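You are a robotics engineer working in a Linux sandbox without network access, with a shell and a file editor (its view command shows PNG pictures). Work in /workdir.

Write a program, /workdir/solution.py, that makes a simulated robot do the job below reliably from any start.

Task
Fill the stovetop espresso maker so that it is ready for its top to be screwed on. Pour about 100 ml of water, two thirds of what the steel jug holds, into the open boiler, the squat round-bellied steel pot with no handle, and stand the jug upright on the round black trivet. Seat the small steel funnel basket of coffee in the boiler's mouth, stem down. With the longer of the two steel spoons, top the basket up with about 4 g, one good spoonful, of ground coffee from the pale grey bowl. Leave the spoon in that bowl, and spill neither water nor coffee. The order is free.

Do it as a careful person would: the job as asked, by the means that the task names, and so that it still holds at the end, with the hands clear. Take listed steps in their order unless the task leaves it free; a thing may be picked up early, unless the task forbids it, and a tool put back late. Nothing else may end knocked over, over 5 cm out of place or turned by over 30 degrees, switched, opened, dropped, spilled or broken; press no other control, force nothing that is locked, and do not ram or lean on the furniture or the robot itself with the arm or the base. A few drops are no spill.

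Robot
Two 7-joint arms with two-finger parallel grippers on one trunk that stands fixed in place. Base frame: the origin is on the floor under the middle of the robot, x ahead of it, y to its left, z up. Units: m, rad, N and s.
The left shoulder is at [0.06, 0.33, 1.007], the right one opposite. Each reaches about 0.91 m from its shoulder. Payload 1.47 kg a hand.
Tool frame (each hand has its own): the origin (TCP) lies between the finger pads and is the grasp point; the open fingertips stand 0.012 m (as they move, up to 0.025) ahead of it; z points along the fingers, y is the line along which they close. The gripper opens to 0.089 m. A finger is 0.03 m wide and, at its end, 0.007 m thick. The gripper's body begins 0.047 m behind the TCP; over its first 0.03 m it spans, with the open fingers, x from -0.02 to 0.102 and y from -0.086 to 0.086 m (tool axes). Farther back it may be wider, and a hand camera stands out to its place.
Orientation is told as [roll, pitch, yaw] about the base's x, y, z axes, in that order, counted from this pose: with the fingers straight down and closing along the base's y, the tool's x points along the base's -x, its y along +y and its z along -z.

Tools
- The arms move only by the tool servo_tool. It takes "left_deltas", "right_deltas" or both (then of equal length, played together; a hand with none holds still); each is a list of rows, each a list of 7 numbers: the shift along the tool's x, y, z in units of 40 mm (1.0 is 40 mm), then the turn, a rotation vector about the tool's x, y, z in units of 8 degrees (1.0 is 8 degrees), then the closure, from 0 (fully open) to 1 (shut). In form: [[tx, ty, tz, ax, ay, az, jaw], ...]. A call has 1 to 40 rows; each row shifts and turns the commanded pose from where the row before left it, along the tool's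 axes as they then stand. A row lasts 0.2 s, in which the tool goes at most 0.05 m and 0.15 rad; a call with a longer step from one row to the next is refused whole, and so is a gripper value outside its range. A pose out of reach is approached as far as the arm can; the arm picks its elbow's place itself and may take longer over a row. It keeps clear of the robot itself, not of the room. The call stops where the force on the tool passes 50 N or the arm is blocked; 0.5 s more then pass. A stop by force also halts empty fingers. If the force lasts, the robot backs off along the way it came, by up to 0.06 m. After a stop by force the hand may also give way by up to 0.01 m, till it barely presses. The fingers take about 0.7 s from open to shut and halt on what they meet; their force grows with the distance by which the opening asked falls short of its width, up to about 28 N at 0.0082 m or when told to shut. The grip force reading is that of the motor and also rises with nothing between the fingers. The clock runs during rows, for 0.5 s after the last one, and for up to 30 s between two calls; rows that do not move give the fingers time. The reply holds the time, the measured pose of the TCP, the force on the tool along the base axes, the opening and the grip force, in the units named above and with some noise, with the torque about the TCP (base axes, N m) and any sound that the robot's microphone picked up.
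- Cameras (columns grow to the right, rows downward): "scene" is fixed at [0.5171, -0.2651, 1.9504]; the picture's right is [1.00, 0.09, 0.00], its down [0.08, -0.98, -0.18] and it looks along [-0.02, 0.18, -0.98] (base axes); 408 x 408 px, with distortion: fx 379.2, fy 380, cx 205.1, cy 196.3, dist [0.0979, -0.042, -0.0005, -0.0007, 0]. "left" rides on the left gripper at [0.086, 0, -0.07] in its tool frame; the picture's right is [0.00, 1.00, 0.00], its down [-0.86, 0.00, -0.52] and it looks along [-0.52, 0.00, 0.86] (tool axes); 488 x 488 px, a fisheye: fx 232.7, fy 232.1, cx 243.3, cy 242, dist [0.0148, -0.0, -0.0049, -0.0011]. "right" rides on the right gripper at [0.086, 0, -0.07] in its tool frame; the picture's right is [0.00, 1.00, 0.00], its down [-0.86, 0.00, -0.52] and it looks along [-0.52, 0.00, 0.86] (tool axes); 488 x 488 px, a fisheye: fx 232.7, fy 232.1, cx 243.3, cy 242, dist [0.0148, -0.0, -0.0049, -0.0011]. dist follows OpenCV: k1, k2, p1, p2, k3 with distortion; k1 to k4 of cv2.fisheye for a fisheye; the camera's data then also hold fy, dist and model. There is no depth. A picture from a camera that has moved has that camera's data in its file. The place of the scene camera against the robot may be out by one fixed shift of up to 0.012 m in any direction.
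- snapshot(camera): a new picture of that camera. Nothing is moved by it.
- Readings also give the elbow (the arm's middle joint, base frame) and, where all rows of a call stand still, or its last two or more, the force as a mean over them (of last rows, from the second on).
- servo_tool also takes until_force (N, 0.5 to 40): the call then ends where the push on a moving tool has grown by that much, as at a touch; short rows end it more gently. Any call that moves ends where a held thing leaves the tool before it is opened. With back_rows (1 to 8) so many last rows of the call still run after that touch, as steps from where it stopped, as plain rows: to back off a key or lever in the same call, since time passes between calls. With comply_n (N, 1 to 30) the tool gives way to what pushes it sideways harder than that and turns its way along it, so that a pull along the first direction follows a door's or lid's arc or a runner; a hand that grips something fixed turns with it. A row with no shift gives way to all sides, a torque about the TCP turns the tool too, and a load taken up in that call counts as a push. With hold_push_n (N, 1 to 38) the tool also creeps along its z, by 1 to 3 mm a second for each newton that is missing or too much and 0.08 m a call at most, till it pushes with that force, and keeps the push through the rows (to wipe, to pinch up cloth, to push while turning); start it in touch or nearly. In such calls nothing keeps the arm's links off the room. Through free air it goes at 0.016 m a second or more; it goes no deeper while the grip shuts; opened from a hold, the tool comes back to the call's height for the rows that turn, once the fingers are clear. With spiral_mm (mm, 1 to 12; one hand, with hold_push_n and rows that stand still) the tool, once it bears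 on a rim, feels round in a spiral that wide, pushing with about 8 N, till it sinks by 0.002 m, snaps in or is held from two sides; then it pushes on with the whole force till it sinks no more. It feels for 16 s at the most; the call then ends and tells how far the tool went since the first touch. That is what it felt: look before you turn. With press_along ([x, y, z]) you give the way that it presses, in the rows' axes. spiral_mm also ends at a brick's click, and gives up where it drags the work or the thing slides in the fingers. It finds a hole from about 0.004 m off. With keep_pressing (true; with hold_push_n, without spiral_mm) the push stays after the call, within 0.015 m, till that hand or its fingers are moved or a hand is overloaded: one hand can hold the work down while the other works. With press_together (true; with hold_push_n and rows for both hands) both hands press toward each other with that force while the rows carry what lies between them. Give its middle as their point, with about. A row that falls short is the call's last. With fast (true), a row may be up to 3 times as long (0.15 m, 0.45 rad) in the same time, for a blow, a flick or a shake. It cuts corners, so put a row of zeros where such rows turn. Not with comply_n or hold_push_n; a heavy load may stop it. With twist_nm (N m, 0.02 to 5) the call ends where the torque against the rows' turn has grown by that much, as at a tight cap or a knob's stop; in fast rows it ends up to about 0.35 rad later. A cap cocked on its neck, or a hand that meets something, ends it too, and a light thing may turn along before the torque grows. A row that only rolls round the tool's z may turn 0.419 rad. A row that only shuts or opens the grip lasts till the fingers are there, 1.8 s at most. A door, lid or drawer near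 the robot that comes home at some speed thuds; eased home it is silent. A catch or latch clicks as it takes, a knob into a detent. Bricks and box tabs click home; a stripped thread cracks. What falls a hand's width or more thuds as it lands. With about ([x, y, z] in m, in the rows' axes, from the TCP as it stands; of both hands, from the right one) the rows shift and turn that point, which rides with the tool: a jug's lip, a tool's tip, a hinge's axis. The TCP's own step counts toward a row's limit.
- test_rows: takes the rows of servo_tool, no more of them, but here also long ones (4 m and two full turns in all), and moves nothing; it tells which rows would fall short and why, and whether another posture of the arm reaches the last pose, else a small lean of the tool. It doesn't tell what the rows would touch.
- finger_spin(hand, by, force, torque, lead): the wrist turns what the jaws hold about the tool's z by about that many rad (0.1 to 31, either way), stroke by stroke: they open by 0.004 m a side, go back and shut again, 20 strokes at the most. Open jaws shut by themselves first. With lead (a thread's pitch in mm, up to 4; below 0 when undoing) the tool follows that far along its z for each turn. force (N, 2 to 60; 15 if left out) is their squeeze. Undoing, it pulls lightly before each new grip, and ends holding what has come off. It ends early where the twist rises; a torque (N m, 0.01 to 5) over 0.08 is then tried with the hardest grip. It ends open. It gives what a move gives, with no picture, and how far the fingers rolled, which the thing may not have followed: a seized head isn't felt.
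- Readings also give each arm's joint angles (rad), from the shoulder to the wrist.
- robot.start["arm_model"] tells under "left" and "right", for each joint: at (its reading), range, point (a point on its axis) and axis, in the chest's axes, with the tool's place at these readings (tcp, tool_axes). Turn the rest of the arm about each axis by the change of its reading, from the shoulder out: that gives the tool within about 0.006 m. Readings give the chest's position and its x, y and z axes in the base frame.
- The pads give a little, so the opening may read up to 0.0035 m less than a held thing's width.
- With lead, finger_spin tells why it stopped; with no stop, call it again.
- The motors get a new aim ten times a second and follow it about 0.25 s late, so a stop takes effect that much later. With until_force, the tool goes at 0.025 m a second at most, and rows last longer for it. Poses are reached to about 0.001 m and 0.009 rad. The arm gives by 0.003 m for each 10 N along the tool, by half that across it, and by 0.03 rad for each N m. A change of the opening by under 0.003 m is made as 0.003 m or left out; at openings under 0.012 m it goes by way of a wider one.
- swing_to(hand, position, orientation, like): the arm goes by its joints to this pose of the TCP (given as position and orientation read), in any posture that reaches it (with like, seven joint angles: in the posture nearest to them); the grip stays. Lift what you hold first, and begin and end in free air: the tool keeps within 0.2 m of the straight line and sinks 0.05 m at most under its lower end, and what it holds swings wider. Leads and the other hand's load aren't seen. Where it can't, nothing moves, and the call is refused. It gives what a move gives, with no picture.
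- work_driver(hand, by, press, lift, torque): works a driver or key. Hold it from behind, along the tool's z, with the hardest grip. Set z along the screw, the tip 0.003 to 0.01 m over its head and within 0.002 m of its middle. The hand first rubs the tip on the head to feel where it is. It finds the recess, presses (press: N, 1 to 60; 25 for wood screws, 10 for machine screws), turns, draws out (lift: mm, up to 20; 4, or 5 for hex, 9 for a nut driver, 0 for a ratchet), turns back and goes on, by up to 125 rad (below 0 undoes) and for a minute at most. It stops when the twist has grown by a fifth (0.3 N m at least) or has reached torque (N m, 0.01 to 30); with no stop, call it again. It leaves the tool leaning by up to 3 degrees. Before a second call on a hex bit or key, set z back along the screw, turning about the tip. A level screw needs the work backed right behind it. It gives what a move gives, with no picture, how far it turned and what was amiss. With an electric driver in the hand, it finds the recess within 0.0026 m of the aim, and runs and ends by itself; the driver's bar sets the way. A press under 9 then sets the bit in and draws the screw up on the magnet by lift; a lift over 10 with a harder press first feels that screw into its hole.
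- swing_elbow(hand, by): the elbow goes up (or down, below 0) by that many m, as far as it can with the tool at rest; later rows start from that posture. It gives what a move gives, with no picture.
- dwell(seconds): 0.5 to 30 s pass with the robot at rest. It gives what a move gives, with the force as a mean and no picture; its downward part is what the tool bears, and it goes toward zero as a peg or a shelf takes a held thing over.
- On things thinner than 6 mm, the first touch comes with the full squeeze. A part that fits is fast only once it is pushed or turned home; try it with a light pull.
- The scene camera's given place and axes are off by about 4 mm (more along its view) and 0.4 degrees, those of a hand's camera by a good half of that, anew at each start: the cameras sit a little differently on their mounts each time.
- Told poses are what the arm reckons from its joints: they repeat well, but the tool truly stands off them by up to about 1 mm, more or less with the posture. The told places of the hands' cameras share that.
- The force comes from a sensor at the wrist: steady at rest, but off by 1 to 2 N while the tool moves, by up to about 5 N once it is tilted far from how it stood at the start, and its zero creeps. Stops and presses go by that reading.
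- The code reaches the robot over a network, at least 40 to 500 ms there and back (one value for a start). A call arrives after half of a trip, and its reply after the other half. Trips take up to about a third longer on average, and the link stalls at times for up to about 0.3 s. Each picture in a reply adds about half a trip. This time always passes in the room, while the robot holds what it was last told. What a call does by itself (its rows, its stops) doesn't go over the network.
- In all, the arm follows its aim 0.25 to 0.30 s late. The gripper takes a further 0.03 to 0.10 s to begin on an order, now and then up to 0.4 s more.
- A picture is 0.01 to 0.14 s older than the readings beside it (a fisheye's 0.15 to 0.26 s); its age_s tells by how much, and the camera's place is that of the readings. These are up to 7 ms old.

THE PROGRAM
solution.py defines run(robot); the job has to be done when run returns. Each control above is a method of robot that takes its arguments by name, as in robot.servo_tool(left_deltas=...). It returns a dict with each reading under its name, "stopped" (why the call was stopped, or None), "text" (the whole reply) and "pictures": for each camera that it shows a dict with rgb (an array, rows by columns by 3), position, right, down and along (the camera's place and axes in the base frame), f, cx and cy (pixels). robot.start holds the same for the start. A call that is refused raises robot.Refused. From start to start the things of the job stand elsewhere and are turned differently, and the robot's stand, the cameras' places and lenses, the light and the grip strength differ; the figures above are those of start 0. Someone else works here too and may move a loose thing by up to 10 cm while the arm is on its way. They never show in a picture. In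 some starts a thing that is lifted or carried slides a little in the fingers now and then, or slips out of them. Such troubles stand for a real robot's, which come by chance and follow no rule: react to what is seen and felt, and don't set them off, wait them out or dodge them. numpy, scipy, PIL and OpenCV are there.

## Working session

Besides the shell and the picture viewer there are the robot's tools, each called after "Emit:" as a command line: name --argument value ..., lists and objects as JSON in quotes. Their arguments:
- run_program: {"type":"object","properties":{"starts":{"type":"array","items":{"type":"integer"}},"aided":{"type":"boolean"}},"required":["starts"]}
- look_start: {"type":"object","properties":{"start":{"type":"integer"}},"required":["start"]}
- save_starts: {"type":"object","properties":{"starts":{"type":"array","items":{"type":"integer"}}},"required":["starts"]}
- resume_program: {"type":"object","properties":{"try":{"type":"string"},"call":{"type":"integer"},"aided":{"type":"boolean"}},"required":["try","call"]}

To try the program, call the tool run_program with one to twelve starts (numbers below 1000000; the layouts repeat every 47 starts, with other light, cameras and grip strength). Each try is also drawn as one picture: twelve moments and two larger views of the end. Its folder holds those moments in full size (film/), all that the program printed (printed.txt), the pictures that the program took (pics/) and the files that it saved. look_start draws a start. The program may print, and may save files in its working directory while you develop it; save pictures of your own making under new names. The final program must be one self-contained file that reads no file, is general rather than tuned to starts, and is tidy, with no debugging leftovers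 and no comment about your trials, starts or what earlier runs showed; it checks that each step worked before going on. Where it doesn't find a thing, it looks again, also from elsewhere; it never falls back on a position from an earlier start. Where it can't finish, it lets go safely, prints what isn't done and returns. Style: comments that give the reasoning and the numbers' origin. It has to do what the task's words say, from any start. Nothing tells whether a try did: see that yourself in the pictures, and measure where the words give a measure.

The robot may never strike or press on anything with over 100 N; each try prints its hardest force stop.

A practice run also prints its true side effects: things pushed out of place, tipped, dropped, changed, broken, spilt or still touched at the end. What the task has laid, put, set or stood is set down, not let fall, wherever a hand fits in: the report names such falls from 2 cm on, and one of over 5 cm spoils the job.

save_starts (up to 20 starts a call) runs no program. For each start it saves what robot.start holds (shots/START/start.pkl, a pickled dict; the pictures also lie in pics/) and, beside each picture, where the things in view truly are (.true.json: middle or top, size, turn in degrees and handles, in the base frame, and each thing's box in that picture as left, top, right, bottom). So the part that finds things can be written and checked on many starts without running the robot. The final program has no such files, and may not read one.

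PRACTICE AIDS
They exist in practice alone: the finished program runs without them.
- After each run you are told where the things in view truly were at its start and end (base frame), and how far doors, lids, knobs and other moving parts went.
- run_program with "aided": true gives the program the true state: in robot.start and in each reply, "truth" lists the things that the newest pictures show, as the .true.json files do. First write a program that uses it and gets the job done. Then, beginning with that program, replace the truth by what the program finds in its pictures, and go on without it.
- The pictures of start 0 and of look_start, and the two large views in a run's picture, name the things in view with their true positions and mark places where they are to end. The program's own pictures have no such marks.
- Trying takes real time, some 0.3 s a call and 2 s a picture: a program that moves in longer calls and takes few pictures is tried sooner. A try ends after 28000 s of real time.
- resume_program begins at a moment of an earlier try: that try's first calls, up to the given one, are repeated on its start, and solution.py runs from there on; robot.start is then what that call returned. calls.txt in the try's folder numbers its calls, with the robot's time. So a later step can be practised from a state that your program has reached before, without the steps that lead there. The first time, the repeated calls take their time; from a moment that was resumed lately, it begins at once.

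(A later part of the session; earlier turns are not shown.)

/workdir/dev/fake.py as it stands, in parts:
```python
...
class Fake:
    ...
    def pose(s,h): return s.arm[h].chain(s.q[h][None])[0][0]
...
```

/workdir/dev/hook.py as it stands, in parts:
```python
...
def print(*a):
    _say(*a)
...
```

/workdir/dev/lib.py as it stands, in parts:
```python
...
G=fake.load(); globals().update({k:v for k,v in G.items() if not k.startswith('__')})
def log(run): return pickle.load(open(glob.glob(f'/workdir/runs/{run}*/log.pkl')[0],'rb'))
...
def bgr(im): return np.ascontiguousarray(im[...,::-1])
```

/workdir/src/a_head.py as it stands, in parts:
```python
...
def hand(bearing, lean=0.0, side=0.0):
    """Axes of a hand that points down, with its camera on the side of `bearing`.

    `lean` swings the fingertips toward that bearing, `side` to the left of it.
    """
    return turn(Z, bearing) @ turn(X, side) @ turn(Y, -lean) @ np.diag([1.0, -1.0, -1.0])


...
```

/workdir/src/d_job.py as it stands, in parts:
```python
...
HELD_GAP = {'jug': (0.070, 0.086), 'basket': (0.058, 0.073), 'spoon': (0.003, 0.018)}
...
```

```bash
cd /workdir && cat dev/hook.py dev/build.sh dev/fake.py dev/lib.py dev/pre.py dev/model.sh dev/sum.sh; cat dev/r8.py
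```

```text
# ================= development hook (not part of the final program)
import pickle as _pk, time as _tm, traceback as _tb
np.set_printoptions(precision=4, suppress=True, linewidth=170)
_NAMES = {'jug': 'steel milk jug', 'boiler': 'moka pot', 'basket': 'coffee funnel basket', 'bowl': 'cereal bowl', 'trivet': 'trivet', 'spoon': 'spoon'}
_TRUTH, _LOG, _T = {}, [], [0.0]
def _true(name):
    t = _TRUTH.get(_NAMES[name])
    if t is None: return None
    c = np.array(t.get('top', t.get('centre')), float); yaw = t['yaw'] * DEG
    if name == 'jug': return pose((*(c - 0.019 * heading(yaw))[:2], c[2] + 0.055), turn(Z, yaw))
    if name == 'spoon': return pose((*(c + 0.065 * heading(yaw))[:2], SPOON_RIM), turn(Z, yaw))
    return pose((*c[:2], {'boiler': BOILER_RIM, 'basket': BASKET_RIM, 'bowl': BOWL_RIM, 'trivet': TRIVET_TOP}[name]))
class _Spy:
    def __init__(s, robot):
        s.r = robot; s.start = robot.start; s.Refused = robot.Refused; s.last = robot.start; s.n = 0; s.note(robot.start)
        _LOG.append(dict(tag='start', start={k: v for k, v in robot.start.items()}))
    def note(s, r):
        for t in r.get('truth') or []: _TRUTH[t['name']] = t
    def __getattr__(s, name):
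        def call(**kw):
            r = getattr(s.r, name)(**kw); s.note(r); s.n += 1
            if name == 'snapshot':
                st = [f.name for f in _tb.extract_stack() if f.name not in ('call', 'picture', 'view', 'run', '<module>', '_run')][-3:]
                _LOG.append(dict(tag='/'.join(st), n=s.n, cam=kw['camera'], pic=r['pictures'][kw['camera']], truth=dict(_TRUTH), fresh=[t['name'] for t in r.get('truth') or []],
                                 reply={k: v for k, v in s.last.items() if k not in ('pictures', 'truth', 'text')}))
            else:
                s.last = r; _T[0] = r['time']
                if r['stopped'] and 'as much as was asked' not in r['stopped']: print(f'   [{s.n} t={r["time"]}] stopped:', r['stopped'][:110])
            return r
        return call
def _trace(cls, names):
    for n in names:
        def wrapf(f, n=n):
            def g(self, *a, **k):
                t = _tm.time(); r = f(self, *a, **k); extra = ''
                if False: extra = f'{a[0]}: cost {r.cost:.2f} note {np.round(r.note / DEG) if np.ndim(r.note) == 0 and r.note is not None else ""} q {r.angles[0].round(2)} -> {r.angles[-1].round(2)}'
                _say(f'[{getattr(self.robot, "n", 0)} t={_T[0]:.0f}] {n} {extra} ({_tm.time() - t:.1f}s real)'); return r
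            return g
        if hasattr(cls, n): setattr(cls, n, wrapf(getattr(cls, n)))
if not globals().get("_QUIET"): _trace(Job, ['survey', 'turn_jug', 'move_spoon', 'lift_jug', 'pour', 'stand_jug', 'seat_basket', 'lift_spoon', 'lay_spoon', 'take_spoon', 'scoop', 'tip_in', 'leave_spoon'])
if not hasattr(Job, 'find'):
    Job.find = lambda self, name, views, near=None: _true(name)
_OUT = []
def _say(*a):
    _OUT.append(' '.join(str(x) for x in a))
    if globals().get('_LOUD'): _print(*a)
_print = print
def print(*a):
    _say(*a)
_best = Job.best
def _tbest(purpose, plans):
    r = _best(purpose, plans)
    _say(f'   plan {purpose}: cost {r.cost:.2f}', '' if r.angles is None else f'q {r.angles[0].round(1)} -> {r.angles[-1].round(1)}'); return r
Job.best = staticmethod(_tbest)
_run = run
def run(robot):
    spy = _Spy(robot)
    try: _run(spy)
    except Exception: _say(_tb.format_exc()); _print(_tb.format_exc().strip().split('\n')[-1])
    finally:
        if getattr(robot, 'fake', False) is not True: _pk.dump(_LOG, open('log.pkl', 'wb')); open('out.txt', 'w').write('\n'.join(_OUT))
#!/bin/bash
# usage: build.sh [extra dev files...]   ("final" builds without the hook)
cd /workdir
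if [ "$1" = final ]; then cat src/a_head.py src/b_see.py src/c_arm.py src/d_job.py > solution.py
else cat src/a_head.py src/b_see.py src/c_arm.py src/d_job.py dev/hook.py "$@" > solution.py; fi
python -m py_compile solution.py
"""kinematic stand-in for the robot, to test the planning offline"""
import sys,pickle,json,copy,io,contextlib,time,numpy as np
from scipy.spatial.transform import Rotation as Rot
def load(extra=''):
    G={'_LOUD':True}; src=''.join(open(f'/workdir/src/{f}.py').read() for f in('a_head','b_see','c_arm','d_job'))+open('/workdir/dev/hook.py').read()+extra
    exec(compile(src,'prog','exec'),G); return G
def truths(s):
    T={}
    for c in('scene','left','right'):
        for t in json.load(open(f'/workdir/shots/{s}/pics/000_{c}.true.json'))['things']: T.setdefault(t['name'],t)
    return T
class Refused(Exception): pass
class Fake:
    fake=True; Refused=Refused
    def __init__(s,G,n,rng=None):
        s.G=G; s.start=pickle.load(open(f'/workdir/shots/{n}/start.pkl','rb')); s.T=truths(n); s.t=0
        G['_TRUTH'].clear(); G['_TRUTH'].update(s.T)
        s.obj={k:G['_true'](k) for k in G['_NAMES']}
        if rng is not None:
            for tries in range(100):
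                k=rng.choice(list(s.obj)); P=s.obj[k].copy(); P[:3,3]+=rng.uniform(.04,.1)*G['heading'](rng.uniform(0,7))
                if k in('jug','spoon'): P[:3,:3]=G['turn'](G['Z'],rng.uniform(0,7))
                if P[0,3]>0.3 and all(np.linalg.norm(P[:2,3]+o*P[:2,0]-Q[:2,3]-o2*Q[:2,0])>r+r2+0.03 for j,Q in s.obj.items() if j!=k for o,r,_ in G['BULK'][k] for o2,r2,_ in G['BULK'][j]):
                    s.obj[k]=P; s.moved=k; break
        s.arm={h:G['Arm'](s,h) for h in('left','right')}; s.q={h:s.arm[h].rest.copy() for h in s.arm}; s.gap={h:0.0888 for h in s.arm}; s.held={}; s.water=150; s.log=[]; s.cmd={h:s.pose(h) for h in s.arm}
    def pose(s,h): return s.arm[h].chain(s.q[h][None])[0][0]
    def reply(s,stopped=None):
        r=dict(stopped=stopped,time=round(s.t,1),text='')
        for h in s.arm:
            P=s.pose(h); r[h+'_position']=P[:3,3]; r[h+'_orientation']=Rot.from_matrix(P[:3,:3]@np.diag([-1,1,-1])).as_euler('xyz'); r[h+'_joint angles']=s.q[h].copy(); r[h+'_finger_gap']=s.gap[h]
            f=0
            if h in s.held:
                k,rel=s.held[h]; s.obj[k]=P@rel
                if k=='jug':
                    tilt=np.degrees(np.arccos(np.clip(s.obj[k][2,2],-1,1))); s.water=min(s.water,max(0,50+(78-tilt)*9)); f=-(2.21+s.water*0.00981)
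                if k=='basket': f=-0.55
                if abs(P[2,3]+0.001-getattr(s,'floor',0))<0.0005: f+=3.3
            r[h+'_mean force']=r[h+'_contact_force']=[0,0,f]
        return r
    def servo_tool(s,until_force=None,**kw):
        h='left' if 'left_deltas' in kw else 'right'; A=s.arm[h]; stopped=None; s.rest=False
        rows=kw[h+'_deltas']; assert 1<=len(rows)<=40
        for row in rows:
            assert np.linalg.norm(row[:3])*0.04<=0.05 and np.linalg.norm(row[3:6])*np.radians(8)<=0.15,row
            C=s.cmd[h]@s.G['pose'](np.array(row[:3])*0.04,Rot.from_rotvec(np.array(row[3:6])*np.radians(8)).as_matrix()); s.t+=0.2
            if until_force:
                k,rel=s.held.get(h,[None,None]); low=min((C@(x,0,0.025,1))[2] for x in(-.015,.015))
                if k=='jug': floor=C[2,3]-(C@rel)[2,3]+(1.038 if np.linalg.norm(C[:2,3]-s.obj['trivet'][:2,3])<.08 else 1.02)
                elif k=='basket': floor=C[2,3]-(C@rel)[2,3]+0.9825
                else: floor=C[2,3]-low+0.912
                if C[2,3]<floor: C[2,3]=floor; stopped='as much as was asked'; s.floor=floor
            s.cmd[h]=C; s.q[h]=np.clip(A.follow(s.q[h][None],C[None],4)[0],A.low,A.high)
            g=0.0888*(1-row[6])
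            if h in s.held:
                if g>s.gap[h]: s.reply(); del s.held[h]; s.gap[h]=g
            else:
                s.gap[h]=g
                for k,w,off in(('jug',0.08,0),('basket',0.0672,0),('spoon',0.007,-0.06)):
                    if g<w and np.linalg.norm((s.obj[k]@(off,0,0,1))[:3]-C[:3,3])<(0.06 if k=='jug' else 0.04): s.held[h]=(k,np.linalg.solve(C,s.obj[k])); s.gap[h]=w; break
            s.reply()
            if stopped: break
        s.t+=0.9
        return s.reply(stopped)
    def swing_to(s,hand,position,orientation,like):
        s.t+=1+abs(np.array(like)-s.q[hand]).max()/0.75; s.q[hand]=np.array(like); s.cmd[hand]=s.pose(hand); return s.reply()
    def dwell(s,seconds): s.t+=seconds+0.5; return s.reply()
    def snapshot(s,camera): s.t+=0.5; s.pics=getattr(s,'pics',0)+1; return dict(pictures=s.start['pictures'])
def trial(G,n,rng=None,verbose=False):
    F=Fake(G,n,rng); G['_LOG'].clear()
    def find(self,name,views,near=None,*a,**k):
        P=F.obj[name].copy()
        return G['pose'](P[:3,3],G['turn'](G['Z'],G['bearing_of'](P[:,0])) if name in('jug','spoon') else np.eye(3))
    G['Job'].find=find; G['mount_error']=lambda p: np.zeros(6)
    for f in G.get('_FAKE',[]): f(F)
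    out=io.StringIO()
    with contextlib.redirect_stdout(sys.stdout if verbose else out): G['run'](F)
    return F,out.getvalue()
if __name__=='__main__':
    G=load(open('/workdir/dev/fakehook.py').read() if __import__('os').path.exists('/workdir/dev/fakehook.py') else '')
    a=sys.argv[1:]; seed=None
    if a and a[0].startswith('seed'): seed=int(a.pop(0)[4:])
    ids=[int(x) for x in a] or [i for i in range(40) if i!=11]
    for n in ids:
        t=time.time(); F,out=trial(G,n,None if seed is None else np.random.default_rng(seed*100+n),verbose=len(ids)==1)
        bad=sorted({l for l in out.split('\n') if 'Setback' in l and 'raise' not in l or 'Error' in l or 'not done' in l.lower() or 'again' in l})
        costs=[l.split('plan ')[1].split(' q ')[0] for l in out.split('\n') if '   plan ' in l and float(l.split('cost ')[1].split()[0])>2.2]
        print(n,getattr(F,'moved',''),f'robot {F.t:.0f}s pics {F.pics} cpu {time.time()-t:.0f}s turns {out.count("] turn_jug")} moves {out.count("] move_spoon")}',bad,costs,flush=True)
import sys,pickle,glob,json,numpy as np,cv2
sys.path.insert(0,'/workdir/dev')
from mont import montage
import fake
G=fake.load(); globals().update({k:v for k,v in G.items() if not k.startswith('__')})
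def log(run): return pickle.load(open(glob.glob(f'/workdir/runs/{run}*/log.pkl')[0],'rb'))
def true(e,name):
    G['_TRUTH'].clear(); G['_TRUTH'].update(e['truth']); return G['_true'](name)
def bgr(im): return np.ascontiguousarray(im[...,::-1])

def _resumed(robot):
    robot.start.setdefault('arm_model', _MODEL)
    for c in ('scene', 'left', 'right'): robot.snapshot(camera=c)
    job = Job(robot)
    for n in BULK:
        if _true(n) is not None: job.things[n] = _true(n)
    return job
#!/bin/bash
# writes dev/model.py with the arm model of a start (resumed runs may lack it)
python - "$1" <<'P'
import pickle,sys
s=pickle.load(open(f'/workdir/shots/{int(sys.argv[1])%47}/start.pkl','rb'))
open('/workdir/dev/model.py','w').write('\n_MODEL = '+repr(s['arm_model'])+'\n')
P
#!/bin/bash
# usage: sum.sh RUN [grep pattern]
for d in $(ls -d /workdir/runs/$1_* | sort -V); do echo "== $(basename $d)"; grep -E "${2:-.}" $d/printed.txt | cut -c1-${3:-170}; done

def _st(arm):
    t = _TRUTH['spoon']
    return f"gap {arm.gap:.4f} rel {((np.array(t['centre']) - arm.now[:3, 3]) @ arm.now[:3, :3] * 1000).round(0)} yaw {t['yaw']} tilt {t['tilt']} ft {t['foot_top_z']}"
def _run(robot):
    global SPOON_GRIP_BACK
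    job = _resumed(robot); arm = job.right; job.park(job.left)
    for back, lean, off in ((0.095, 30, 0.003), (0.095, 30, 0.0015), (0.08, 30, 0.003), (0.065, 30, 0.003), (0.065, 12, 0.003), (0.05, 30, 0.003), (0.065, 30, -0.003)):
        SPOON_GRIP_BACK = back; job.things['spoon'] = _true('spoon')
        grip = shifted(job.spoon_grip(0, lean * DEG), off * Y); down = job.things['spoon'] @ grip
        if arm.now[2, 3] > 1.1: job.reach('spoon', arm, job.spoon_options(arm, job.things['spoon'], [(0, grip)]), touching=['spoon'], gap=0.027)
        arm.go([shifted(down, 0.02 * Z)], jaw=0.7); arm.go([shifted(down, 0.006 * Z)]); arm.feel(shifted(down, -0.006 * Z), 3); arm.go([shifted(arm.now, 0.0007 * Z)]); P = arm.now
        arm.grip(1); a = _st(arm); arm.move([shifted(P, 0.02 * Z)], speed=0.05); job.view(arm)
        print(back, lean, off, 'touch', round(P[2, 3] - down[2, 3], 4), '|', a, '|', _st(arm))
        if off < 0: break
        arm.go([shifted(P, 0.001 * Z)], speed=0.05); arm.grip(0.7); arm.go([shifted(P, 0.02 * Z)])
    P = shifted(P, 0.1 * Z); last = None
    for i in range(16):
        arm.move([shifted(P, (-0.06 * (i % 2), 0.06 * (i % 2), 0))], speed=0.08); r = arm.reply; t = _TRUTH['spoon']
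        rel = (np.array(t['centre']) - arm.now[:3, 3]) * 1000
        if last is None or np.abs(rel - last).max() > 1.8 or i == 15: print(i, r['time'], _st(arm), r['stopped']); last = rel
        if r['stopped']: break
```

```bash
cd /workdir && (timeout 560 python dev/fake.py $(seq 0 2 38) > tmp/fa.txt 2>&1 & timeout 560 python dev/fake.py 1 3 5 7 9 13 15 17 19 21 23 25 27 29 31 33 35 37 39 > tmp/fb.txt 2>&1; wait; cat tmp/fa.txt tmp/fb.txt | sort -n | cut -c1-200)
```

```text
0  robot 287s pics 42 cpu 3s turns 1 moves 0 [] []
1  robot 289s pics 42 cpu 3s turns 1 moves 0 [] []
2  robot 295s pics 43 cpu 4s turns 0 moves 1 [] []
3  robot 291s pics 43 cpu 3s turns 0 moves 1 [] []
4  robot 254s pics 39 cpu 2s turns 0 moves 0 [] []
5  robot 286s pics 42 cpu 3s turns 1 moves 0 [] []
6  robot 283s pics 42 cpu 3s turns 1 moves 0 [] []
7  robot 332s pics 46 cpu 4s turns 1 moves 1 [] []
8  robot 302s pics 43 cpu 4s turns 0 moves 1 [] []
9  robot 335s pics 46 cpu 5s turns 1 moves 1 [] []
10  robot 326s pics 46 cpu 4s turns 1 moves 1 [] []
12  robot 279s pics 42 cpu 3s turns 1 moves 0 [] []
13  robot 321s pics 46 cpu 5s turns 1 moves 1 [] []
14  robot 283s pics 42 cpu 3s turns 1 moves 0 [] []
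15  robot 254s pics 39 cpu 2s turns 0 moves 0 [] []
16  robot 286s pics 42 cpu 3s turns 1 moves 0 [] []
17  robot 252s pics 39 cpu 3s turns 0 moves 0 [] []
18  robot 325s pics 46 cpu 4s turns 1 moves 1 [] []
19  robot 298s pics 43 cpu 4s turns 0 moves 1 [] []
20  robot 297s pics 43 cpu 4s turns 0 moves 1 [] []
21  robot 267s pics 37 cpu 3s turns 0 moves 1 ['Setback: there is no way to empty the spoon'] []
22  robot 288s pics 42 cpu 3s turns 1 moves 0 [] []
23  robot 288s pics 43 cpu 4s turns 0 moves 1 [] []
24  robot 256s pics 39 cpu 2s turns 0 moves 0 [] []
25  robot 292s pics 43 cpu 3s turns 0 moves 1 [] []
26  robot 287s pics 42 cpu 3s turns 1 moves 0 [] []
27  robot 295s pics 43 cpu 3s turns 0 moves 1 [] []
28  robot 333s pics 46 cpu 5s turns 1 moves 1 [] []
29  robot 326s pics 46 cpu 4s turns 1 moves 1 [] ['move the spoon: cost 3.12 ']
30  robot 286s pics 42 cpu 3s turns 1 moves 0 [] []
31  robot 297s pics 43 cpu 4s turns 0 moves 1 [] []
32  robot 328s pics 46 cpu 4s turns 1 moves 1 [] []
33  robot 298s pics 43 cpu 3s turns 0 moves 1 [] []
34  robot 294s pics 43 cpu 4s turns 0 moves 1 [] []
35  robot 296s pics 43 cpu 4s turns 0 moves 1 [] []
36  robot 326s pics 46 cpu 4s turns 1 moves 1 [] []
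37  robot 259s pics 39 cpu 2s turns 0 moves 0 [] []
38  robot 290s pics 42 cpu 3s turns 1 moves 0 [] []
39  robot 295s pics 43 cpu 3s turns 0 moves 1 [] []
```

```bash
cd /workdir && dev/build.sh && sed -i 's/printed.txt/out.txt/' dev/sum.sh && echo ok
```

```text
ok
```

Emit:
run_program --starts '[0,2,7,4]' --aided true

```text
start 0: the program ran to its end; ended at 195 s after 132 calls; force stops 0; side effects: frothing jug is still touched; picture: runs/028_start0/film.png
truly, at the start (base frame, m): steel milk jug middle [0.426, -0.146, 0.965], turned -81.0 degrees; espresso maker boiler middle [0.597, 0.173, 0.945], turned -92.0 degrees; trivet top [0.647, -0.35, 0.928], turned -114.0 degrees; coffee funnel basket middle [0.461, 0.003, 0.941], turned -103.0 degrees; moka pot top [0.598, 0.173, 0.915], turned -92.0 degrees; spoon middle [0.853, -0.054, 0.921], turned -31.0 degrees; cereal bowl middle [0.792, 0.152, 0.942], turned 68.0 degrees; oven temperature dial middle [0.375, 0.03, 0.802], turned to 0.0 degrees (shut 0.0, open 260.0)
truly, at the end (base frame, m): steel milk jug middle [0.635, -0.333, 0.983], turned 147.0 degrees; espresso maker boiler middle [0.611, 0.186, 0.945], turned -95.0 degrees; trivet top [0.647, -0.35, 0.928], turned -114.0 degrees; coffee funnel basket middle [0.461, 0.003, 0.941], turned -103.0 degrees; moka pot top [0.613, 0.186, 0.915], turned -95.0 degrees; spoon middle [0.853, -0.054, 0.921], turned -31.0 degrees; cereal bowl middle [0.792, 0.152, 0.942], turned 68.0 degrees; trivet middle [0.647, -0.35, 0.919], turned -114.0 degrees; sponge middle [0.71, -0.53, 0.926]; milk pan middle [0.96, -0.52, 0.959], turned -80.0 degrees
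truly, parts that move: oven temperature dial turns from 0 (shut) to 260 (open) degrees: 0 at the start, 0 to 0 on the way, 0 at the end; oven mode dial turns from 0 (shut) to 270 (open) degrees: 0 at the start, 0 to 0 on the way, 0 at the end; espresso maker lid turns from 0 (shut) to 108 (open) degrees: -0 at the start, -0 to -0 on the way, -0 at the end
<run_path>.Setback: the jug found nothing to stand on

start 2: the program ran to its end; ended at 373 s after 237 calls; force stops 0; side effects: none; picture: runs/028_start2/film.png
truly, at the start (base frame, m): steel milk jug middle [0.443, -0.116, 0.965], turned -159.0 degrees; espresso maker boiler middle [0.386, 0.037, 0.944], turned 170.0 degrees; trivet top [0.634, -0.306, 0.928], turned 169.0 degrees; coffee funnel basket middle [0.517, 0.387, 0.941], turned -57.0 degrees; moka pot top [0.386, 0.037, 0.914], turned 170.0 degrees; spoon middle [0.706, -0.053, 0.921], turned 70.0 degrees; cereal bowl middle [0.676, 0.221, 0.942], turned -110.0 degrees
truly, at the end (base frame, m): steel milk jug middle [0.617, -0.299, 0.983], turned 159.0 degrees; espresso maker boiler middle [0.386, 0.037, 0.944], turned 170.0 degrees; trivet top [0.634, -0.306, 0.928], turned 169.0 degrees; coffee funnel basket middle [0.386, 0.037, 0.948], turned -108.0 degrees; moka pot top [0.386, 0.037, 0.914], turned 170.0 degrees; spoon middle [0.665, 0.175, 0.968], turned 74.0 degrees; cereal bowl middle [0.676, 0.221, 0.942], turned -110.0 degrees
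truly, parts that move: espresso maker lid turns from 0 (shut) to 108 (open) degrees: -0 at the start, -0 to -0 on the way, -0 at the end; swing-top jar clasp turns from 0 (shut) to 75 (open) degrees: 33 at the start, 33 to 33 on the way, 33 at the end; swing-top jar lid turns from 0 (shut) to 192 (open) degrees: 192 at the start, 192 to 192 on the way, 192 at the end

start 7: the program ran to its end; ended at 192 s after 122 calls; force stops 0; side effects: spilled 7 ml or g; something was spilt; picture: runs/028_start7/film.png
truly, at the start (base frame, m): steel milk jug middle [0.395, -0.306, 0.965], turned -111.0 degrees; espresso maker boiler middle [0.533, -0.02, 0.944], turned -135.0 degrees; trivet top [0.667, -0.335, 0.928], turned -83.0 degrees; coffee funnel basket middle [0.523, 0.337, 0.941], turned -179.0 degrees; moka pot top [0.533, -0.02, 0.914], turned -135.0 degrees; spoon middle [0.681, -0.058, 0.921], turned 77.0 degrees; cereal bowl middle [0.752, 0.175, 0.942], turned -147.0 degrees
truly, at the end (base frame, m): steel milk jug middle [0.652, -0.342, 0.983], turned -158.0 degrees; espresso maker boiler middle [0.533, -0.02, 0.944], turned -135.0 degrees; trivet top [0.667, -0.335, 0.928], turned -83.0 degrees; coffee funnel basket middle [0.548, 0.314, 0.938], turned -156.0 degrees; moka pot top [0.533, -0.02, 0.914], turned -135.0 degrees; spoon middle [0.681, -0.058, 0.921], turned 77.0 degrees; cereal bowl middle [0.752, 0.175, 0.942], turned -147.0 degrees; espresso cup middle [0.645, 0.63, 0.938], turned 150.0 degrees; espresso cup middle [0.75, 0.62, 0.938], turned 110.0 degrees
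truly, parts that move: espresso maker lid turns from 0 (shut) to 108 (open) degrees: -0 at the start, -0 to -0 on the way, -0 at the end
<run_path>.Setback: the left hand was stopped: stopped in row 5 (left hand): the held thing left the tool; the commanded pose is now the measured one

start 4: the program ran to its end; ended at 279 s after 165 calls; force stops 0; side effects: none; picture: runs/028_start4/film.png
truly, at the start (base frame, m): steel milk jug middle [0.437, -0.137, 0.965], turned 178.0 degrees; espresso maker boiler middle [0.469, 0.062, 0.944], turned 130.0 degrees; trivet top [0.593, -0.341, 0.928], turned -26.0 degrees; coffee funnel basket middle [0.427, 0.293, 0.941], turned 85.0 degrees; moka pot top [0.469, 0.062, 0.914], turned 130.0 degrees; spoon middle [0.742, 0.076, 0.921], turned -33.0 degrees; cereal bowl middle [0.755, 0.249, 0.942], turned 15.0 degrees
truly, at the end (base frame, m): steel milk jug middle [0.577, -0.335, 0.983], turned 159.0 degrees; espresso maker boiler middle [0.469, 0.062, 0.944], turned 130.0 degrees; trivet top [0.593, -0.341, 0.928], turned -26.0 degrees; coffee funnel basket middle [0.469, 0.062, 0.948], turned 57.0 degrees; moka pot top [0.469, 0.062, 0.914], turned 130.0 degrees; spoon middle [0.732, 0.29, 0.969], turned -58.0 degrees; cereal bowl middle [0.755, 0.249, 0.942], turned 15.0 degrees; trivet middle [0.593, -0.341, 0.919], turned -26.0 degrees
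truly, parts that move: espresso maker lid turns from 0 (shut) to 108 (open) degrees: -0 at the start, -0 to -0 on the way, -0 at the end; rear right ring knob turns from 0 (shut) to 285 (open) degrees: 0 at the start, 0 to 0 on the way, 0 at the end; swing-top jar lid turns from 0 (shut) to 192 (open) degrees: 192 at the start, 192 to 192 on the way, 192 at the end; front right ring knob turns from 0 (shut) to 285 (open) degrees: 0 at the start, 0 to 0 on the way, 0 at the end; timer dial turns from 0 (shut) to 300 (open) degrees: 0 at the start, 0 to 0 on the way, 0 at the end; swing-top jar clasp turns from 0 (shut) to 75 (open) degrees: 33 at the start, 33 to 33 on the way, 33 at the end; timer start key slides from 0 (shut) to 2 (open) mm: -0 at the start, -0 to -0 on the way, -0 at the end; rear left ring knob turns from 0 (shut) to 285 (open) degrees: 0 at the start, 0 to 0 on the way, 0 at the end
```

```bash
cd /workdir && dev/sum.sh 028 . 150 | grep -v '^  *File\|^    [a-z]\|\^\^\^'
```

```text
== 028_start0
   plan park: cost 0.07 q [ 0.1 -0.6 -0.4  1.8 -0.2  1.9 -2.4] -> [ 0.1 -0.6 -0.4  1.8 -0.2  1.9 -2.4]
   plan park: cost 0.05 q [-0.6 -0.5 -0.   1.8  0.   1.9 -0. ] -> [-0.6 -0.5 -0.   1.8  0.   1.9 -0. ]
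[14 t=18] survey  (27.0s real)
   plan turn the jug: cost 0.55 q [ 0.5 -0.2  0.   1.8 -0.   1.6 -1.2] -> [ 0.5 -0.2  0.   2.2 -0.   1.1 -1.2]
   plan turn the jug: cost 0.41 q [ 0.5 -0.2 -0.   2.2  0.   1.2 -1.2] -> [ 0.4 -0.2  0.1  2.2  0.   1.1 -0.2]
press 2.83 0.0034000000000000696
[33 t=47] turn_jug  (31.8s real)
   plan hook the jug: cost 0.30 q [-0.2  0.4  0.1  1.5  1.   2.2 -2.2] -> [-0.1  0.4  0.1  1.9  0.9  1.9 -2.5]
[45 t=64] lift_jug  (51.9s real)
   plan pour: cost 0.16 q [-0.1  0.3  0.1  1.8  0.9  1.9 -2.4] -> [ 0.3  0.9  0.3  1.   1.3  1.7 -0.4]
weigh [-1.86 -2.02 -1.78 -1.75 -1.91 -1.92]
weigh [-1.41 -0.88 -1.13 -1.51 -1.18]
tilt 74 poured 66.39483520217466
weigh [-0.96 -0.95 -1.15 -0.86 -1.13]
tilt 77.73390719975838 poured 88.00543662928986
weigh [-0.95 -1.06 -0.78 -0.7  -1.22]
tilt 79.06663646317061 poured 94.93713897383623
[111 t=170] pour  (273.4s real)
   plan stand the jug: cost 0.50 q [ 0.3  0.6  0.2  1.4  1.3  1.3 -1.9] -> [-0.4  0.4 -0.2  1.5  1.3  1.7 -2. ]
press -2.41 0.01880000000000004
press -2.4200000000000004 0.018900000000000028
press -2.4200000000000004 0.01870000000000005
press -2.2500000000000004 0.018900000000000028
Traceback (most recent call last):
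<run_path>.Setback: the jug found nothing to stand on
== 028_start2
   plan park: cost 0.07 q [ 0.1 -0.6 -0.4  1.8 -0.2  1.9 -1.8] -> [ 0.1 -0.6 -0.4  1.8 -0.2  1.9 -1.8]
   plan park: cost 0.05 q [-0.6 -0.5  0.   1.8  0.   1.9  1. ] -> [-0.6 -0.5  0.   1.8  0.   1.9  1. ]
[14 t=19] survey  (27.8s real)
   plan hook the jug: cost 0.30 q [-0.2  0.2  0.   1.8  1.1  1.9 -2.1] -> [-0.1  0.3  0.1  2.   1.1  1.6 -2.4]
[25 t=37] lift_jug  (22.4s real)
   plan pour: cost 0.11 q [-0.1  0.2  0.1  2.   1.1  1.7 -2.3] -> [ 0.1  0.4  0.2  1.9  1.1  2.  -0.8]
weigh [-3.49 -3.31 -3.44 -3.65 -3.26 -3.47]
weigh [-3.   -2.88 -2.93 -2.79 -2.77]
tilt 74 poured 57.35643900781509
weigh [-2.6  -2.49 -2.66 -2.7  -2.65]
tilt 78.7381734435761 poured 83.24838600067952
weigh [-2.59 -2.61 -2.56 -2.45 -2.54]
tilt 80.59946388794505 poured 90.38396194359494
weigh [-2.62 -2.43 -2.7  -2.44 -2.51]
tilt 81.66791256087895 poured 91.40332993543997
weigh [-2.45 -2.64 -2.51 -2.48 -2.6 ]
tilt 82.62309812360783 poured 91.811077132178
weigh [-2.53 -2.51 -2.44 -2.67 -2.52]
tilt 83.53297844225472 poured 92.01495073054703
[139 t=222] pour  (387.0s real)
   plan stand the jug: cost 0.49 q [ 0.   0.1  0.2  2.1  1.1  1.7 -2.2] -> [-0.4  0.3 -0.1  1.7  1.3  1.7 -2. ]
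press 2.14 0.0006000000000000449
[152 t=241] stand_jug  (23.8s real)
   plan park: cost 0.07 q [-0.6 -0.5  0.   1.8  0.   1.9 -1.1] -> [-0.6 -0.5  0.   1.8  0.   1.9 -1.1]
   plan take the basket: cost 0.05 q [-0.1 -0.  -0.   1.6  0.   1.6  1. ] -> [-0.1 -0.  -0.   2.   0.   1.1  1. ]
   plan seat the basket: cost 0.78 q [-0.1 -0.1  0.   1.8  0.   1.4  1. ] -> [ 0.3 -0.1  0.4  2.1  0.1  1.2  1. ]
seat short by 0.0050000000000001155
[177 t=274] seat_basket  (46.5s real)
   plan park: cost 0.08 q [-0.6 -0.5  0.   1.8  0.   1.9  1. ] -> [-0.6 -0.5  0.   1.8  0.   1.9  1. ]
   plan move the spoon: cost 0.61 
   plan take the spoon: cost 0.07 q [ 0.3  0.3  0.   1.3  0.3  1.3 -0.9] -> [ 0.3  0.7  0.   1.2  0.3  1.  -1. ]
[193 t=296] lift_spoon  (18.3s real)
   plan lay the spoon down: cost 0.08 q [ 0.6  0.3 -0.   1.3 -0.   1.2  0.1] -> [ 0.6  0.7 -0.   1.2 -0.   0.9  0.1]
[200 t=309] move_spoon  (34.9s real)
   plan park: cost 0.06 q [-0.6 -0.5  0.   1.8  0.   1.9 -0.6] -> [-0.6 -0.5  0.   1.8  0.   1.9 -0.6]
   plan take the spoon: cost 0.26 q [ 0.6  0.4 -0.1  1.3 -0.5  1.2  1.1] -> [ 0.6  0.5 -0.1  1.6 -0.6  0.8  1.4]
[216 t=330] lift_spoon  (25.4s real)
[216 t=330] take_spoon  (68.6s real)
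   plan scoop: cost 0.35 q [ 0.6  0.4 -0.1  1.5 -0.6  0.9  1.3] -> [ 0.6  0.6 -0.3  1.1 -0.5  1.5  1.8]
[221 t=341] scoop  (29.0s real)
   plan empty the spoon: cost 0.14 q [ 0.7  0.5 -0.3  1.3 -0.5  1.5  1.8] -> [ 0.9 -0.3 -0.4  2.2  0.7  1.2  1.5]
[229 t=359] tip_in  (48.2s real)
   plan leave the spoon: cost 0.08 q [ 1.1  0.3 -0.   1.4 -0.4  1.8  2.4] -> [ 0.5  0.6 -0.2  1.2 -0.3  1.4  1.7]
   plan park: cost 0.07 q [-0.6 -0.5  0.   1.8  0.   1.9  1. ] -> [-0.6 -0.5  0.   1.8  0.   1.9  1. ]
[237 t=373] leave_spoon  (32.5s real)
== 028_start4
   plan park: cost 0.07 q [ 0.1 -0.6 -0.4  1.8 -0.2  1.9 -1.8] -> [ 0.1 -0.6 -0.4  1.8 -0.2  1.9 -1.8]
   plan park: cost 0.05 q [-0.6 -0.5 -0.   1.8 -0.   1.9 -0. ] -> [-0.6 -0.5 -0.   1.8 -0.   1.9 -0. ]
[14 t=20] survey  (30.5s real)
   plan hook the jug: cost 0.31 q [-0.1 -0.2 -0.2  2.2  1.2  1.7 -2.1] -> [ 0.   0.  -0.1  2.4  1.4  1.4 -2.4]
[25 t=39] lift_jug  (23.4s real)
   plan pour: cost 0.11 q [ 0.1 -0.1 -0.2  2.4  1.3  1.4 -2.3] -> [ 0.3  0.4  0.   1.9  1.4  1.8 -0.7]
weigh [-3.13 -3.26 -3.07 -3.2  -3.04 -3.34]
weigh [-2.52 -2.48 -2.53 -2.45 -2.62]
tilt 74 poured 66.59870880054362
weigh [-2.42 -2.32 -2.37 -2.22 -2.34]
tilt 77.71125457771737 poured 85.5589534488617
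weigh [-2.22 -2.33 -2.26 -2.15 -2.25]
tilt 79.31581530562163 poured 94.93713897383623
[91 t=154] pour  (250.1s real)
   plan stand the jug: cost 0.53 q [ 0.2  0.1  0.1  2.1  1.3  1.4 -2.2] -> [-0.3  0.2 -0.4  1.7  1.3  1.8 -2. ]
press 4.84 0.0005999999999999339
[104 t=176] stand_jug  (26.6s real)
   plan park: cost 0.09 q [-0.6 -0.5  0.   1.8  0.   1.9 -2.7] -> [-0.6 -0.5  0.   1.8  0.   1.9 -2.7]
   plan take the basket: cost 0.06 q [ 0.1 -0.3 -0.   1.9 -0.   1.6  0.5] -> [ 0.1 -0.4 -0.   2.3 -0.   1.1  0.5]
   plan seat the basket: cost 0.77 q [ 0.1 -0.4  0.   2.1  0.   1.4  0.5] -> [ 0.3  0.1  0.3  1.9 -0.   1.2  0.5]
seat short by 0.0048000000000000265
[129 t=212] seat_basket  (49.5s real)
   plan take the spoon: cost 0.44 q [ 0.3  0.4  0.1  1.5  0.3  0.6 -0.4] -> [ 0.2  0.5  0.2  1.7  0.5  0.1 -0.7]
[144 t=231] lift_spoon  (22.0s real)
[144 t=231] take_spoon  (23.3s real)
   plan scoop: cost 0.40 q [ 0.2  0.4  0.2  1.7  0.4  0.3 -0.6] -> [-0.   0.1  0.2  2.1  0.5  0.2 -0.6]
[149 t=244] scoop  (31.6s real)
   plan empty the spoon: cost 0.22 q [-0.1  0.1  0.2  2.   0.4  0.2 -0.5] -> [ 0.3  0.   0.6  1.8 -0.6  1.4 -1.4]
[157 t=264] tip_in  (43.4s real)
   plan leave the spoon: cost 0.10 q [-0.1  0.5  0.4  1.3  0.5  1.8 -2.1] -> [-0.1  0.5  0.1  1.4  0.5  1.  -1.3]
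   plan park: cost 0.05 q [-0.6 -0.5 -0.   1.8 -0.   1.9 -0.6] -> [-0.6 -0.5 -0.   1.8 -0.   1.9 -0.6]
[165 t=279] leave_spoon  (31.5s real)
== 028_start7
   plan park: cost 0.07 q [ 0.1 -0.6 -0.4  1.8 -0.2  1.9 -1.8] -> [ 0.1 -0.6 -0.4  1.8 -0.2  1.9 -1.8]
   plan park: cost 0.05 q [-0.6 -0.5 -0.   1.8 -0.   1.9 -0. ] -> [-0.6 -0.5 -0.   1.8 -0.   1.9 -0. ]
[14 t=19] survey  (27.0s real)
   plan turn the jug: cost 0.43 q [ 0.1 -0.4  0.   2.  -0.   1.6 -1.1] -> [ 0.1 -0.4  0.   2.4 -0.   1.1 -1.1]
   plan turn the jug: cost 0.29 q [ 0.1 -0.4 -0.   2.4 -0.   1.2 -1.1] -> [-0.1 -0.5  0.2  2.4  0.1  1.2  0. ]
press 3.1999999999999997 0.0028999999999999027
[33 t=51] turn_jug  (33.6s real)
   plan hook the jug: cost 0.27 q [ 0.8  0.1  0.   1.8 -0.9  2.2  2.3] -> [ 0.7  0.2 -0.   2.2 -0.9  1.8  2.6]
[45 t=69] lift_jug  (54.1s real)
   plan pour: cost 0.12 q [ 0.7  0.1  0.   2.1 -0.9  1.9  2.5] -> [ 0.9  0.6  0.2  1.5 -1.3  2.1  0.7]
weigh [-4.91 -4.99 -5.1  -5.11 -4.96 -5.01]
weigh [-4.24 -4.2  -4.12 -4.37 -4.4 ]
tilt 74 poured 76.18076792388705
weigh [-3.97 -4.02 -4.2  -4.12 -4.05]
tilt 76.64658134179032 poured 95.95650696568113
[95 t=153] pour  (225.3s real)
   plan stand the jug: cost 0.49 q [ 0.9  0.3  0.2  1.8 -1.2  1.7  2.2] -> [ 0.6  0.4 -0.1  1.5 -1.2  1.6  1.9]
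press 2.8500000000000005 0.006899999999999906
[108 t=172] stand_jug  (23.4s real)
   plan park: cost 0.07 q [-0.6 -0.5  0.   1.8 -0.   1.9  2.6] -> [-0.6 -0.5  0.   1.8 -0.   1.9  2.6]
   plan take the basket: cost 0.05 q [-0.  -0.   0.   1.6  0.   1.6 -0. ] -> [-0.  -0.   0.   2.  -0.   1.1 -0. ]
   [122 t=191.5] stopped: stopped in row 5 (left hand): the held thing left the tool; the commanded pose is now the measured one
Traceback (most recent call last):
<run_path>.Setback: the left hand was stopped: stopped in row 5 (left hand): the held thing left the tool; the commanded pose is now the measured one
```

View /workdir/runs/028_start0/film.png

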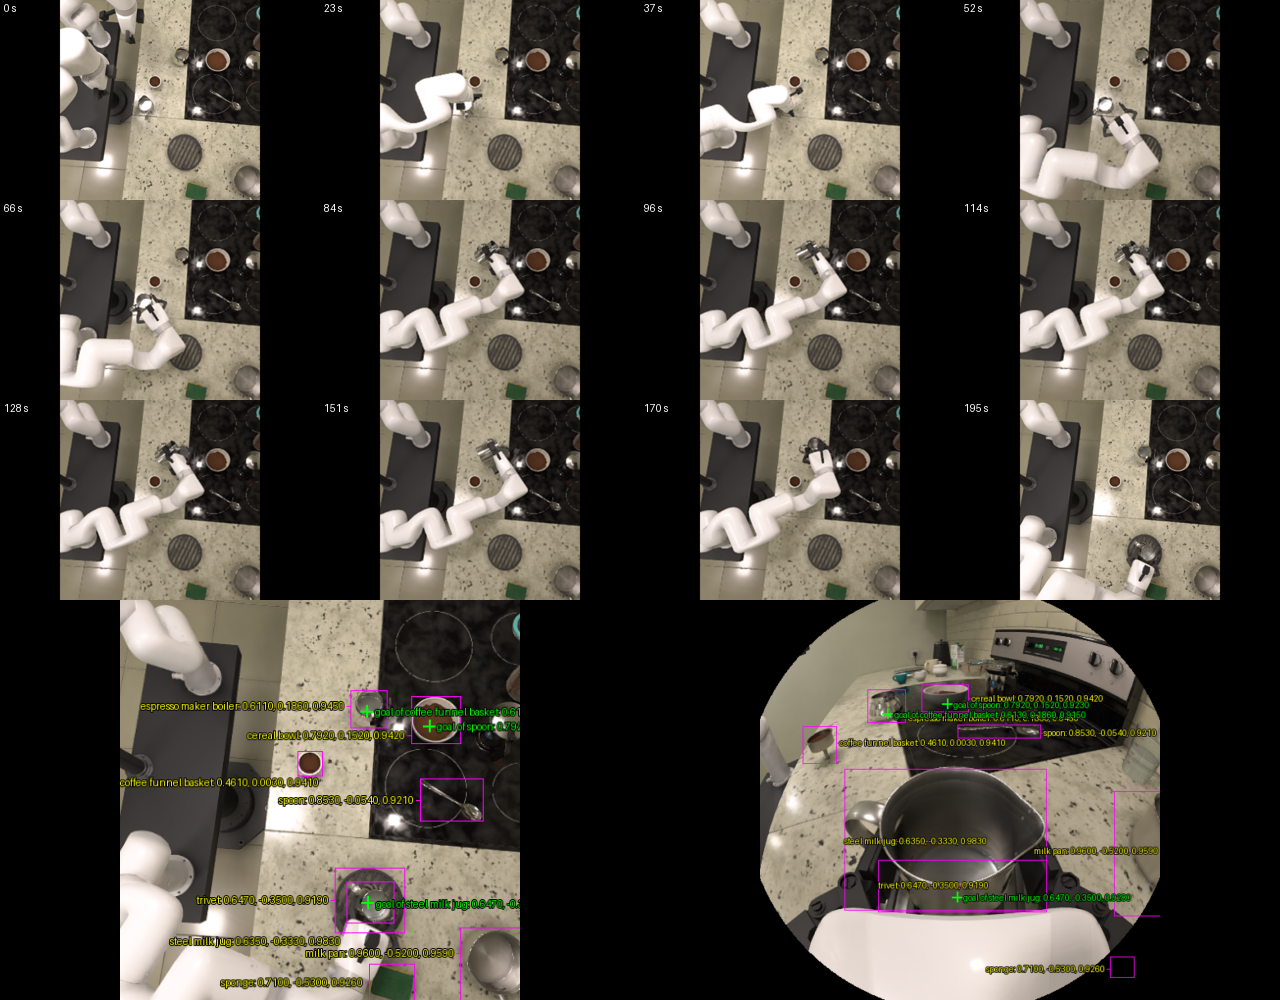

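```bash
cd /workdir && cat dev/mont.py && cat > tmp/a.py <<'E'
import sys; sys.path.insert(0,'dev')
from lib import *
L=log('028_start0'); ims=[]
for e in L[1:]:
    if 'survey' in e['tag']: continue
    r=e['reply']; t=e['truth']['steel milk jug']; P=pose(r['right_position'],Rotation.from_euler('xyz',r['right_orientation']).as_matrix()@hand(np.pi))
    rel=np.linalg.solve(P,[*t['centre'],1])[:3]*1000
    print(e['n'],e['tag'][-22:],r['time'],'rel',rel.round(0),'tilt',t['tilt'],'gap',r['right_finger_gap'],'boiler',e['truth']['moka pot']['top'][:2], 'moka pot' in e['fresh'])
    ims.append((e['n'],bgr(e['pic']['rgb'])))
sel=[ims[i][1] for i in (5,6,7,8,9,10,11,len(ims)-2,len(ims)-1)]
cv2.imwrite('tmp/m.png',np.vstack([np.hstack([cv2.resize(x,(400,400),interpolation=cv2.INTER_AREA) for x in sel[i:i+3]]) for i in (0,3,6)]))
E
python tmp/a.py
```

```text
import sys, cv2, numpy as np
def montage(files, out, cols, scale=1.0, labels=None):
    ims=[]
    for i,f in enumerate(files):
        im=cv2.imread(f) if isinstance(f,str) else f.copy()
        if im is None: continue
        im=cv2.resize(im,None,fx=scale,fy=scale,interpolation=cv2.INTER_CUBIC)
        if labels: cv2.putText(im,str(labels[i]),(4,18),0,0.6,(0,255,255),2)
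        ims.append(im)
    h=max(i.shape[0] for i in ims); w=max(i.shape[1] for i in ims)
    rows=(len(ims)+cols-1)//cols
    M=np.zeros((rows*h,cols*w,3),np.uint8)
    for k,im in enumerate(ims):
        M[k//cols*h:k//cols*h+im.shape[0],k%cols*w:k%cols*w+im.shape[1]]=im
    cv2.imwrite(out,M)
16 turn_jug/approach/look 23.3 rel [-19.   0. 165.] tilt 0 gap 0.0887 boiler [0.598, 0.173] True
18 turn_jug/approach/look 24.4 rel [-19.   1. 132.] tilt 0 gap 0.0887 boiler [0.598, 0.173] True
20 turn_jug/approach/look 25.3 rel [-19.  -0.  97.] tilt 0 gap 0.0887 boiler [0.598, 0.173] True
36 lift_jug/approach/look 52.3 rel [-142.  -23.  108.] tilt 0 gap 0.0887 boiler [0.598, 0.173] True
38 lift_jug/approach/look 53.9 rel [-73. -22.  88.] tilt 0 gap 0.0887 boiler [0.598, 0.173] True
40 lift_jug/approach/look 55.4 rel [ -4. -22.  70.] tilt 0 gap 0.0887 boiler [0.598, 0.173] True
45 g/lift_jug/inspect 63.7 rel [ -4. -20.   2.] tilt 1 gap 0.0832 boiler [0.598, 0.173] True
48 g/pour/look 70.0 rel [-22. -22.   6.] tilt 6 gap 0.0841 boiler [0.603, 0.182] True
50 g/pour/look 74.1 rel [-21. -21.   5.] tilt 51 gap 0.0821 boiler [0.603, 0.182] True
63 g/pour/look 89.3 rel [-21. -20.   5.] tilt 50 gap 0.0821 boiler [0.603, 0.182] True
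67 _run_code/g/pour 98.8 rel [-21. -21.   6.] tilt 74 gap 0.0821 boiler [0.603, 0.182] True
79 g/pour/look 114.2 rel [-20. -21.   6.] tilt 50 gap 0.0821 boiler [0.603, 0.182] True
83 _run_code/g/pour 124.7 rel [-20. -20.   6.] tilt 78 gap 0.0821 boiler [0.603, 0.182] True
95 g/pour/look 140.9 rel [-20. -20.   6.] tilt 50 gap 0.0808 boiler [0.603, 0.182] True
99 _run_code/g/pour 151.4 rel [-20. -21.   6.] tilt 78 gap 0.0808 boiler [0.603, 0.182] True
112 g/stand_jug/inspect 170.1 rel [-21. -20.   6.] tilt 9 gap 0.0808 boiler [0.613, 0.186] True
114 g/stand_jug/look 175.2 rel [-20. -19.  18.] tilt 8 gap 0.0808 boiler [0.613, 0.186] True
```

View /workdir/tmp/m.png

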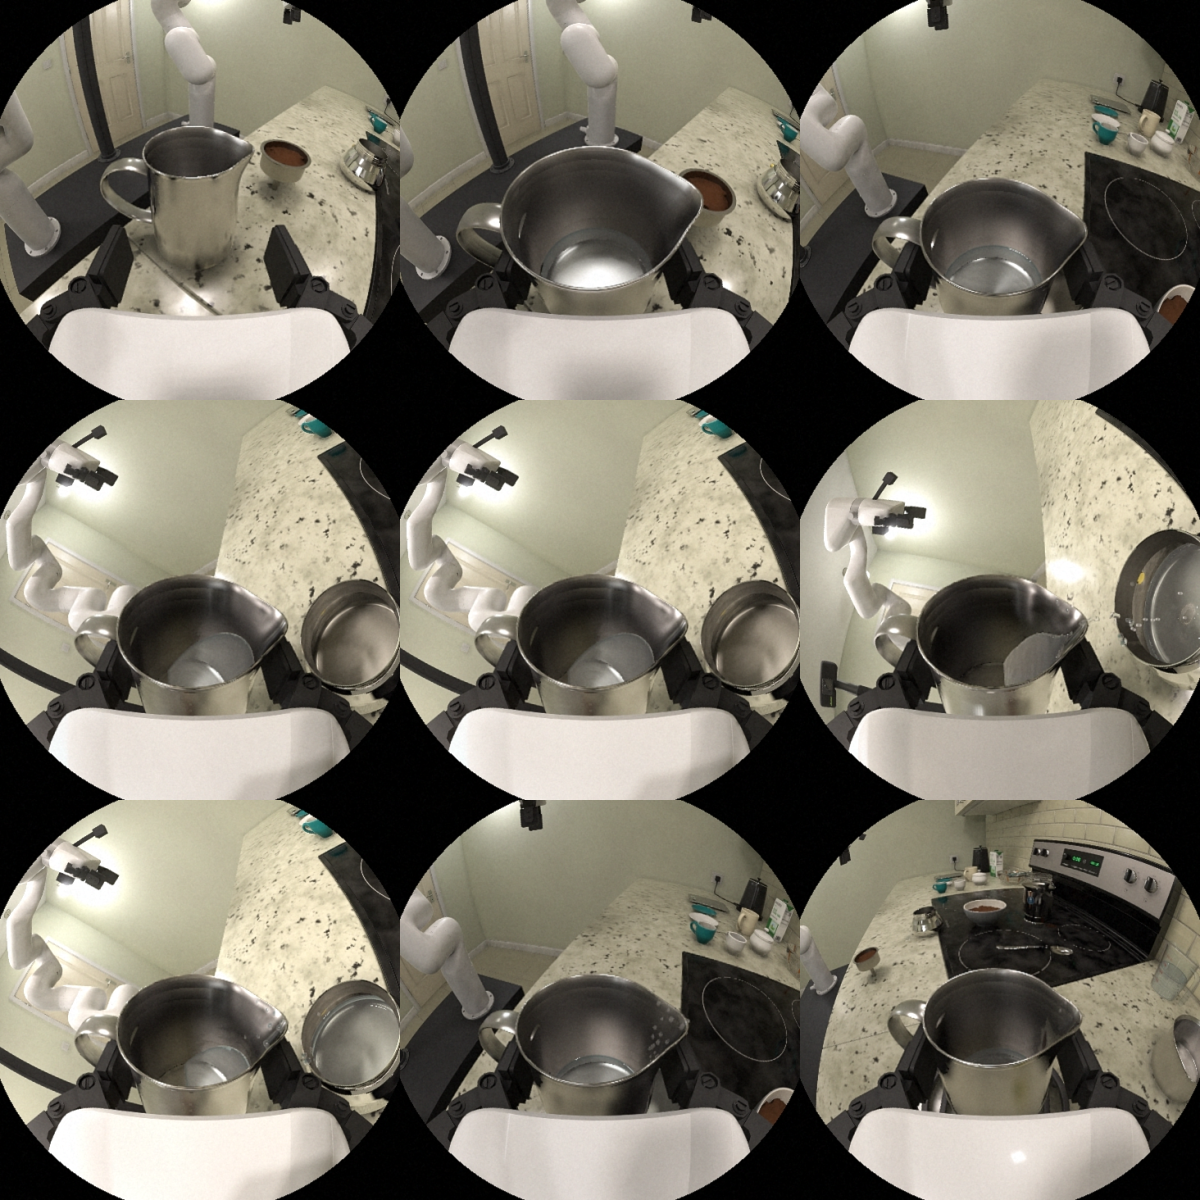

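```bash
cd /workdir && cat > dev/rel.py <<'E'
import sys; sys.path.insert(0,'/workdir/dev')
from lib import *
def toolpose(r,h): return pose(r[h+'_position'],Rotation.from_euler('xyz',r[h+'_orientation']).as_matrix()@hand(np.pi))
if __name__=='__main__':
  for run in sys.argv[1:]:
    L=log(run); last={}
    for e in L[1:]:
        r=e['reply']; h=e['cam']; g=r[h+'_finger_gap']
        for name,(lo,hi) in HELD_GAP.items():
            t=e['truth'].get(G['_NAMES'][name])
            if t and lo<g<hi and G['_NAMES'][name] in e['fresh']:
                rel=np.linalg.solve(toolpose(r,h),[*t['centre'],1])[:3]*1000
                if np.linalg.norm(rel)<70 and (name not in last or abs(rel-last[name]).max()>2):
                    last[name]=rel; print(run,e['n'],e['tag'][-20:],r['time'],name,rel.round(0),'tilt',t['tilt'],'gap',g)
E
python dev/rel.py 028_start7 028_start2 028_start4; sed -n '110,125p' runs/028_start7/calls.txt | cut -c1-150
```

```text
028_start7 45 g/lift_jug/inspect 68.8 jug [-4. 20.  3.] tilt 0 gap 0.0832
028_start2 25 g/lift_jug/inspect 36.9 jug [ -4. -20.   1.] tilt 1 gap 0.0832
028_start2 167 /seat_basket/inspect 259.1 basket [ 1.  0. 42.] tilt 0 gap 0.0673
028_start2 193 g/lift_spoon/inspect 296.1 spoon [-17.  -0.  16.] tilt 3 gap 0.0068
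028_start2 216 g/lift_spoon/inspect 329.8 spoon [-14.  -1.  15.] tilt 3 gap 0.0068
028_start4 25 g/lift_jug/inspect 38.9 jug [ -4. -20.   1.] tilt 1 gap 0.0832
028_start4 119 /seat_basket/inspect 197.0 basket [-0. -1. 42.] tilt 1 gap 0.0676
028_start4 144 g/lift_spoon/inspect 231.4 spoon [-13.  -0.  15.] tilt 0 gap 0.0072
110 176.5 s swing_to
111 176.8 s snapshot
112 178.4 s servo_tool
113 178.6 s snapshot
114 180.2 s servo_tool
115 180.4 s snapshot
116 182.6 s servo_tool
117 183.8 s servo_tool
118 185.2 s servo_tool
119 186.7 s servo_tool
120 188.2 s servo_tool
121 189.7 s servo_tool
122 191.5 s servo_tool
```

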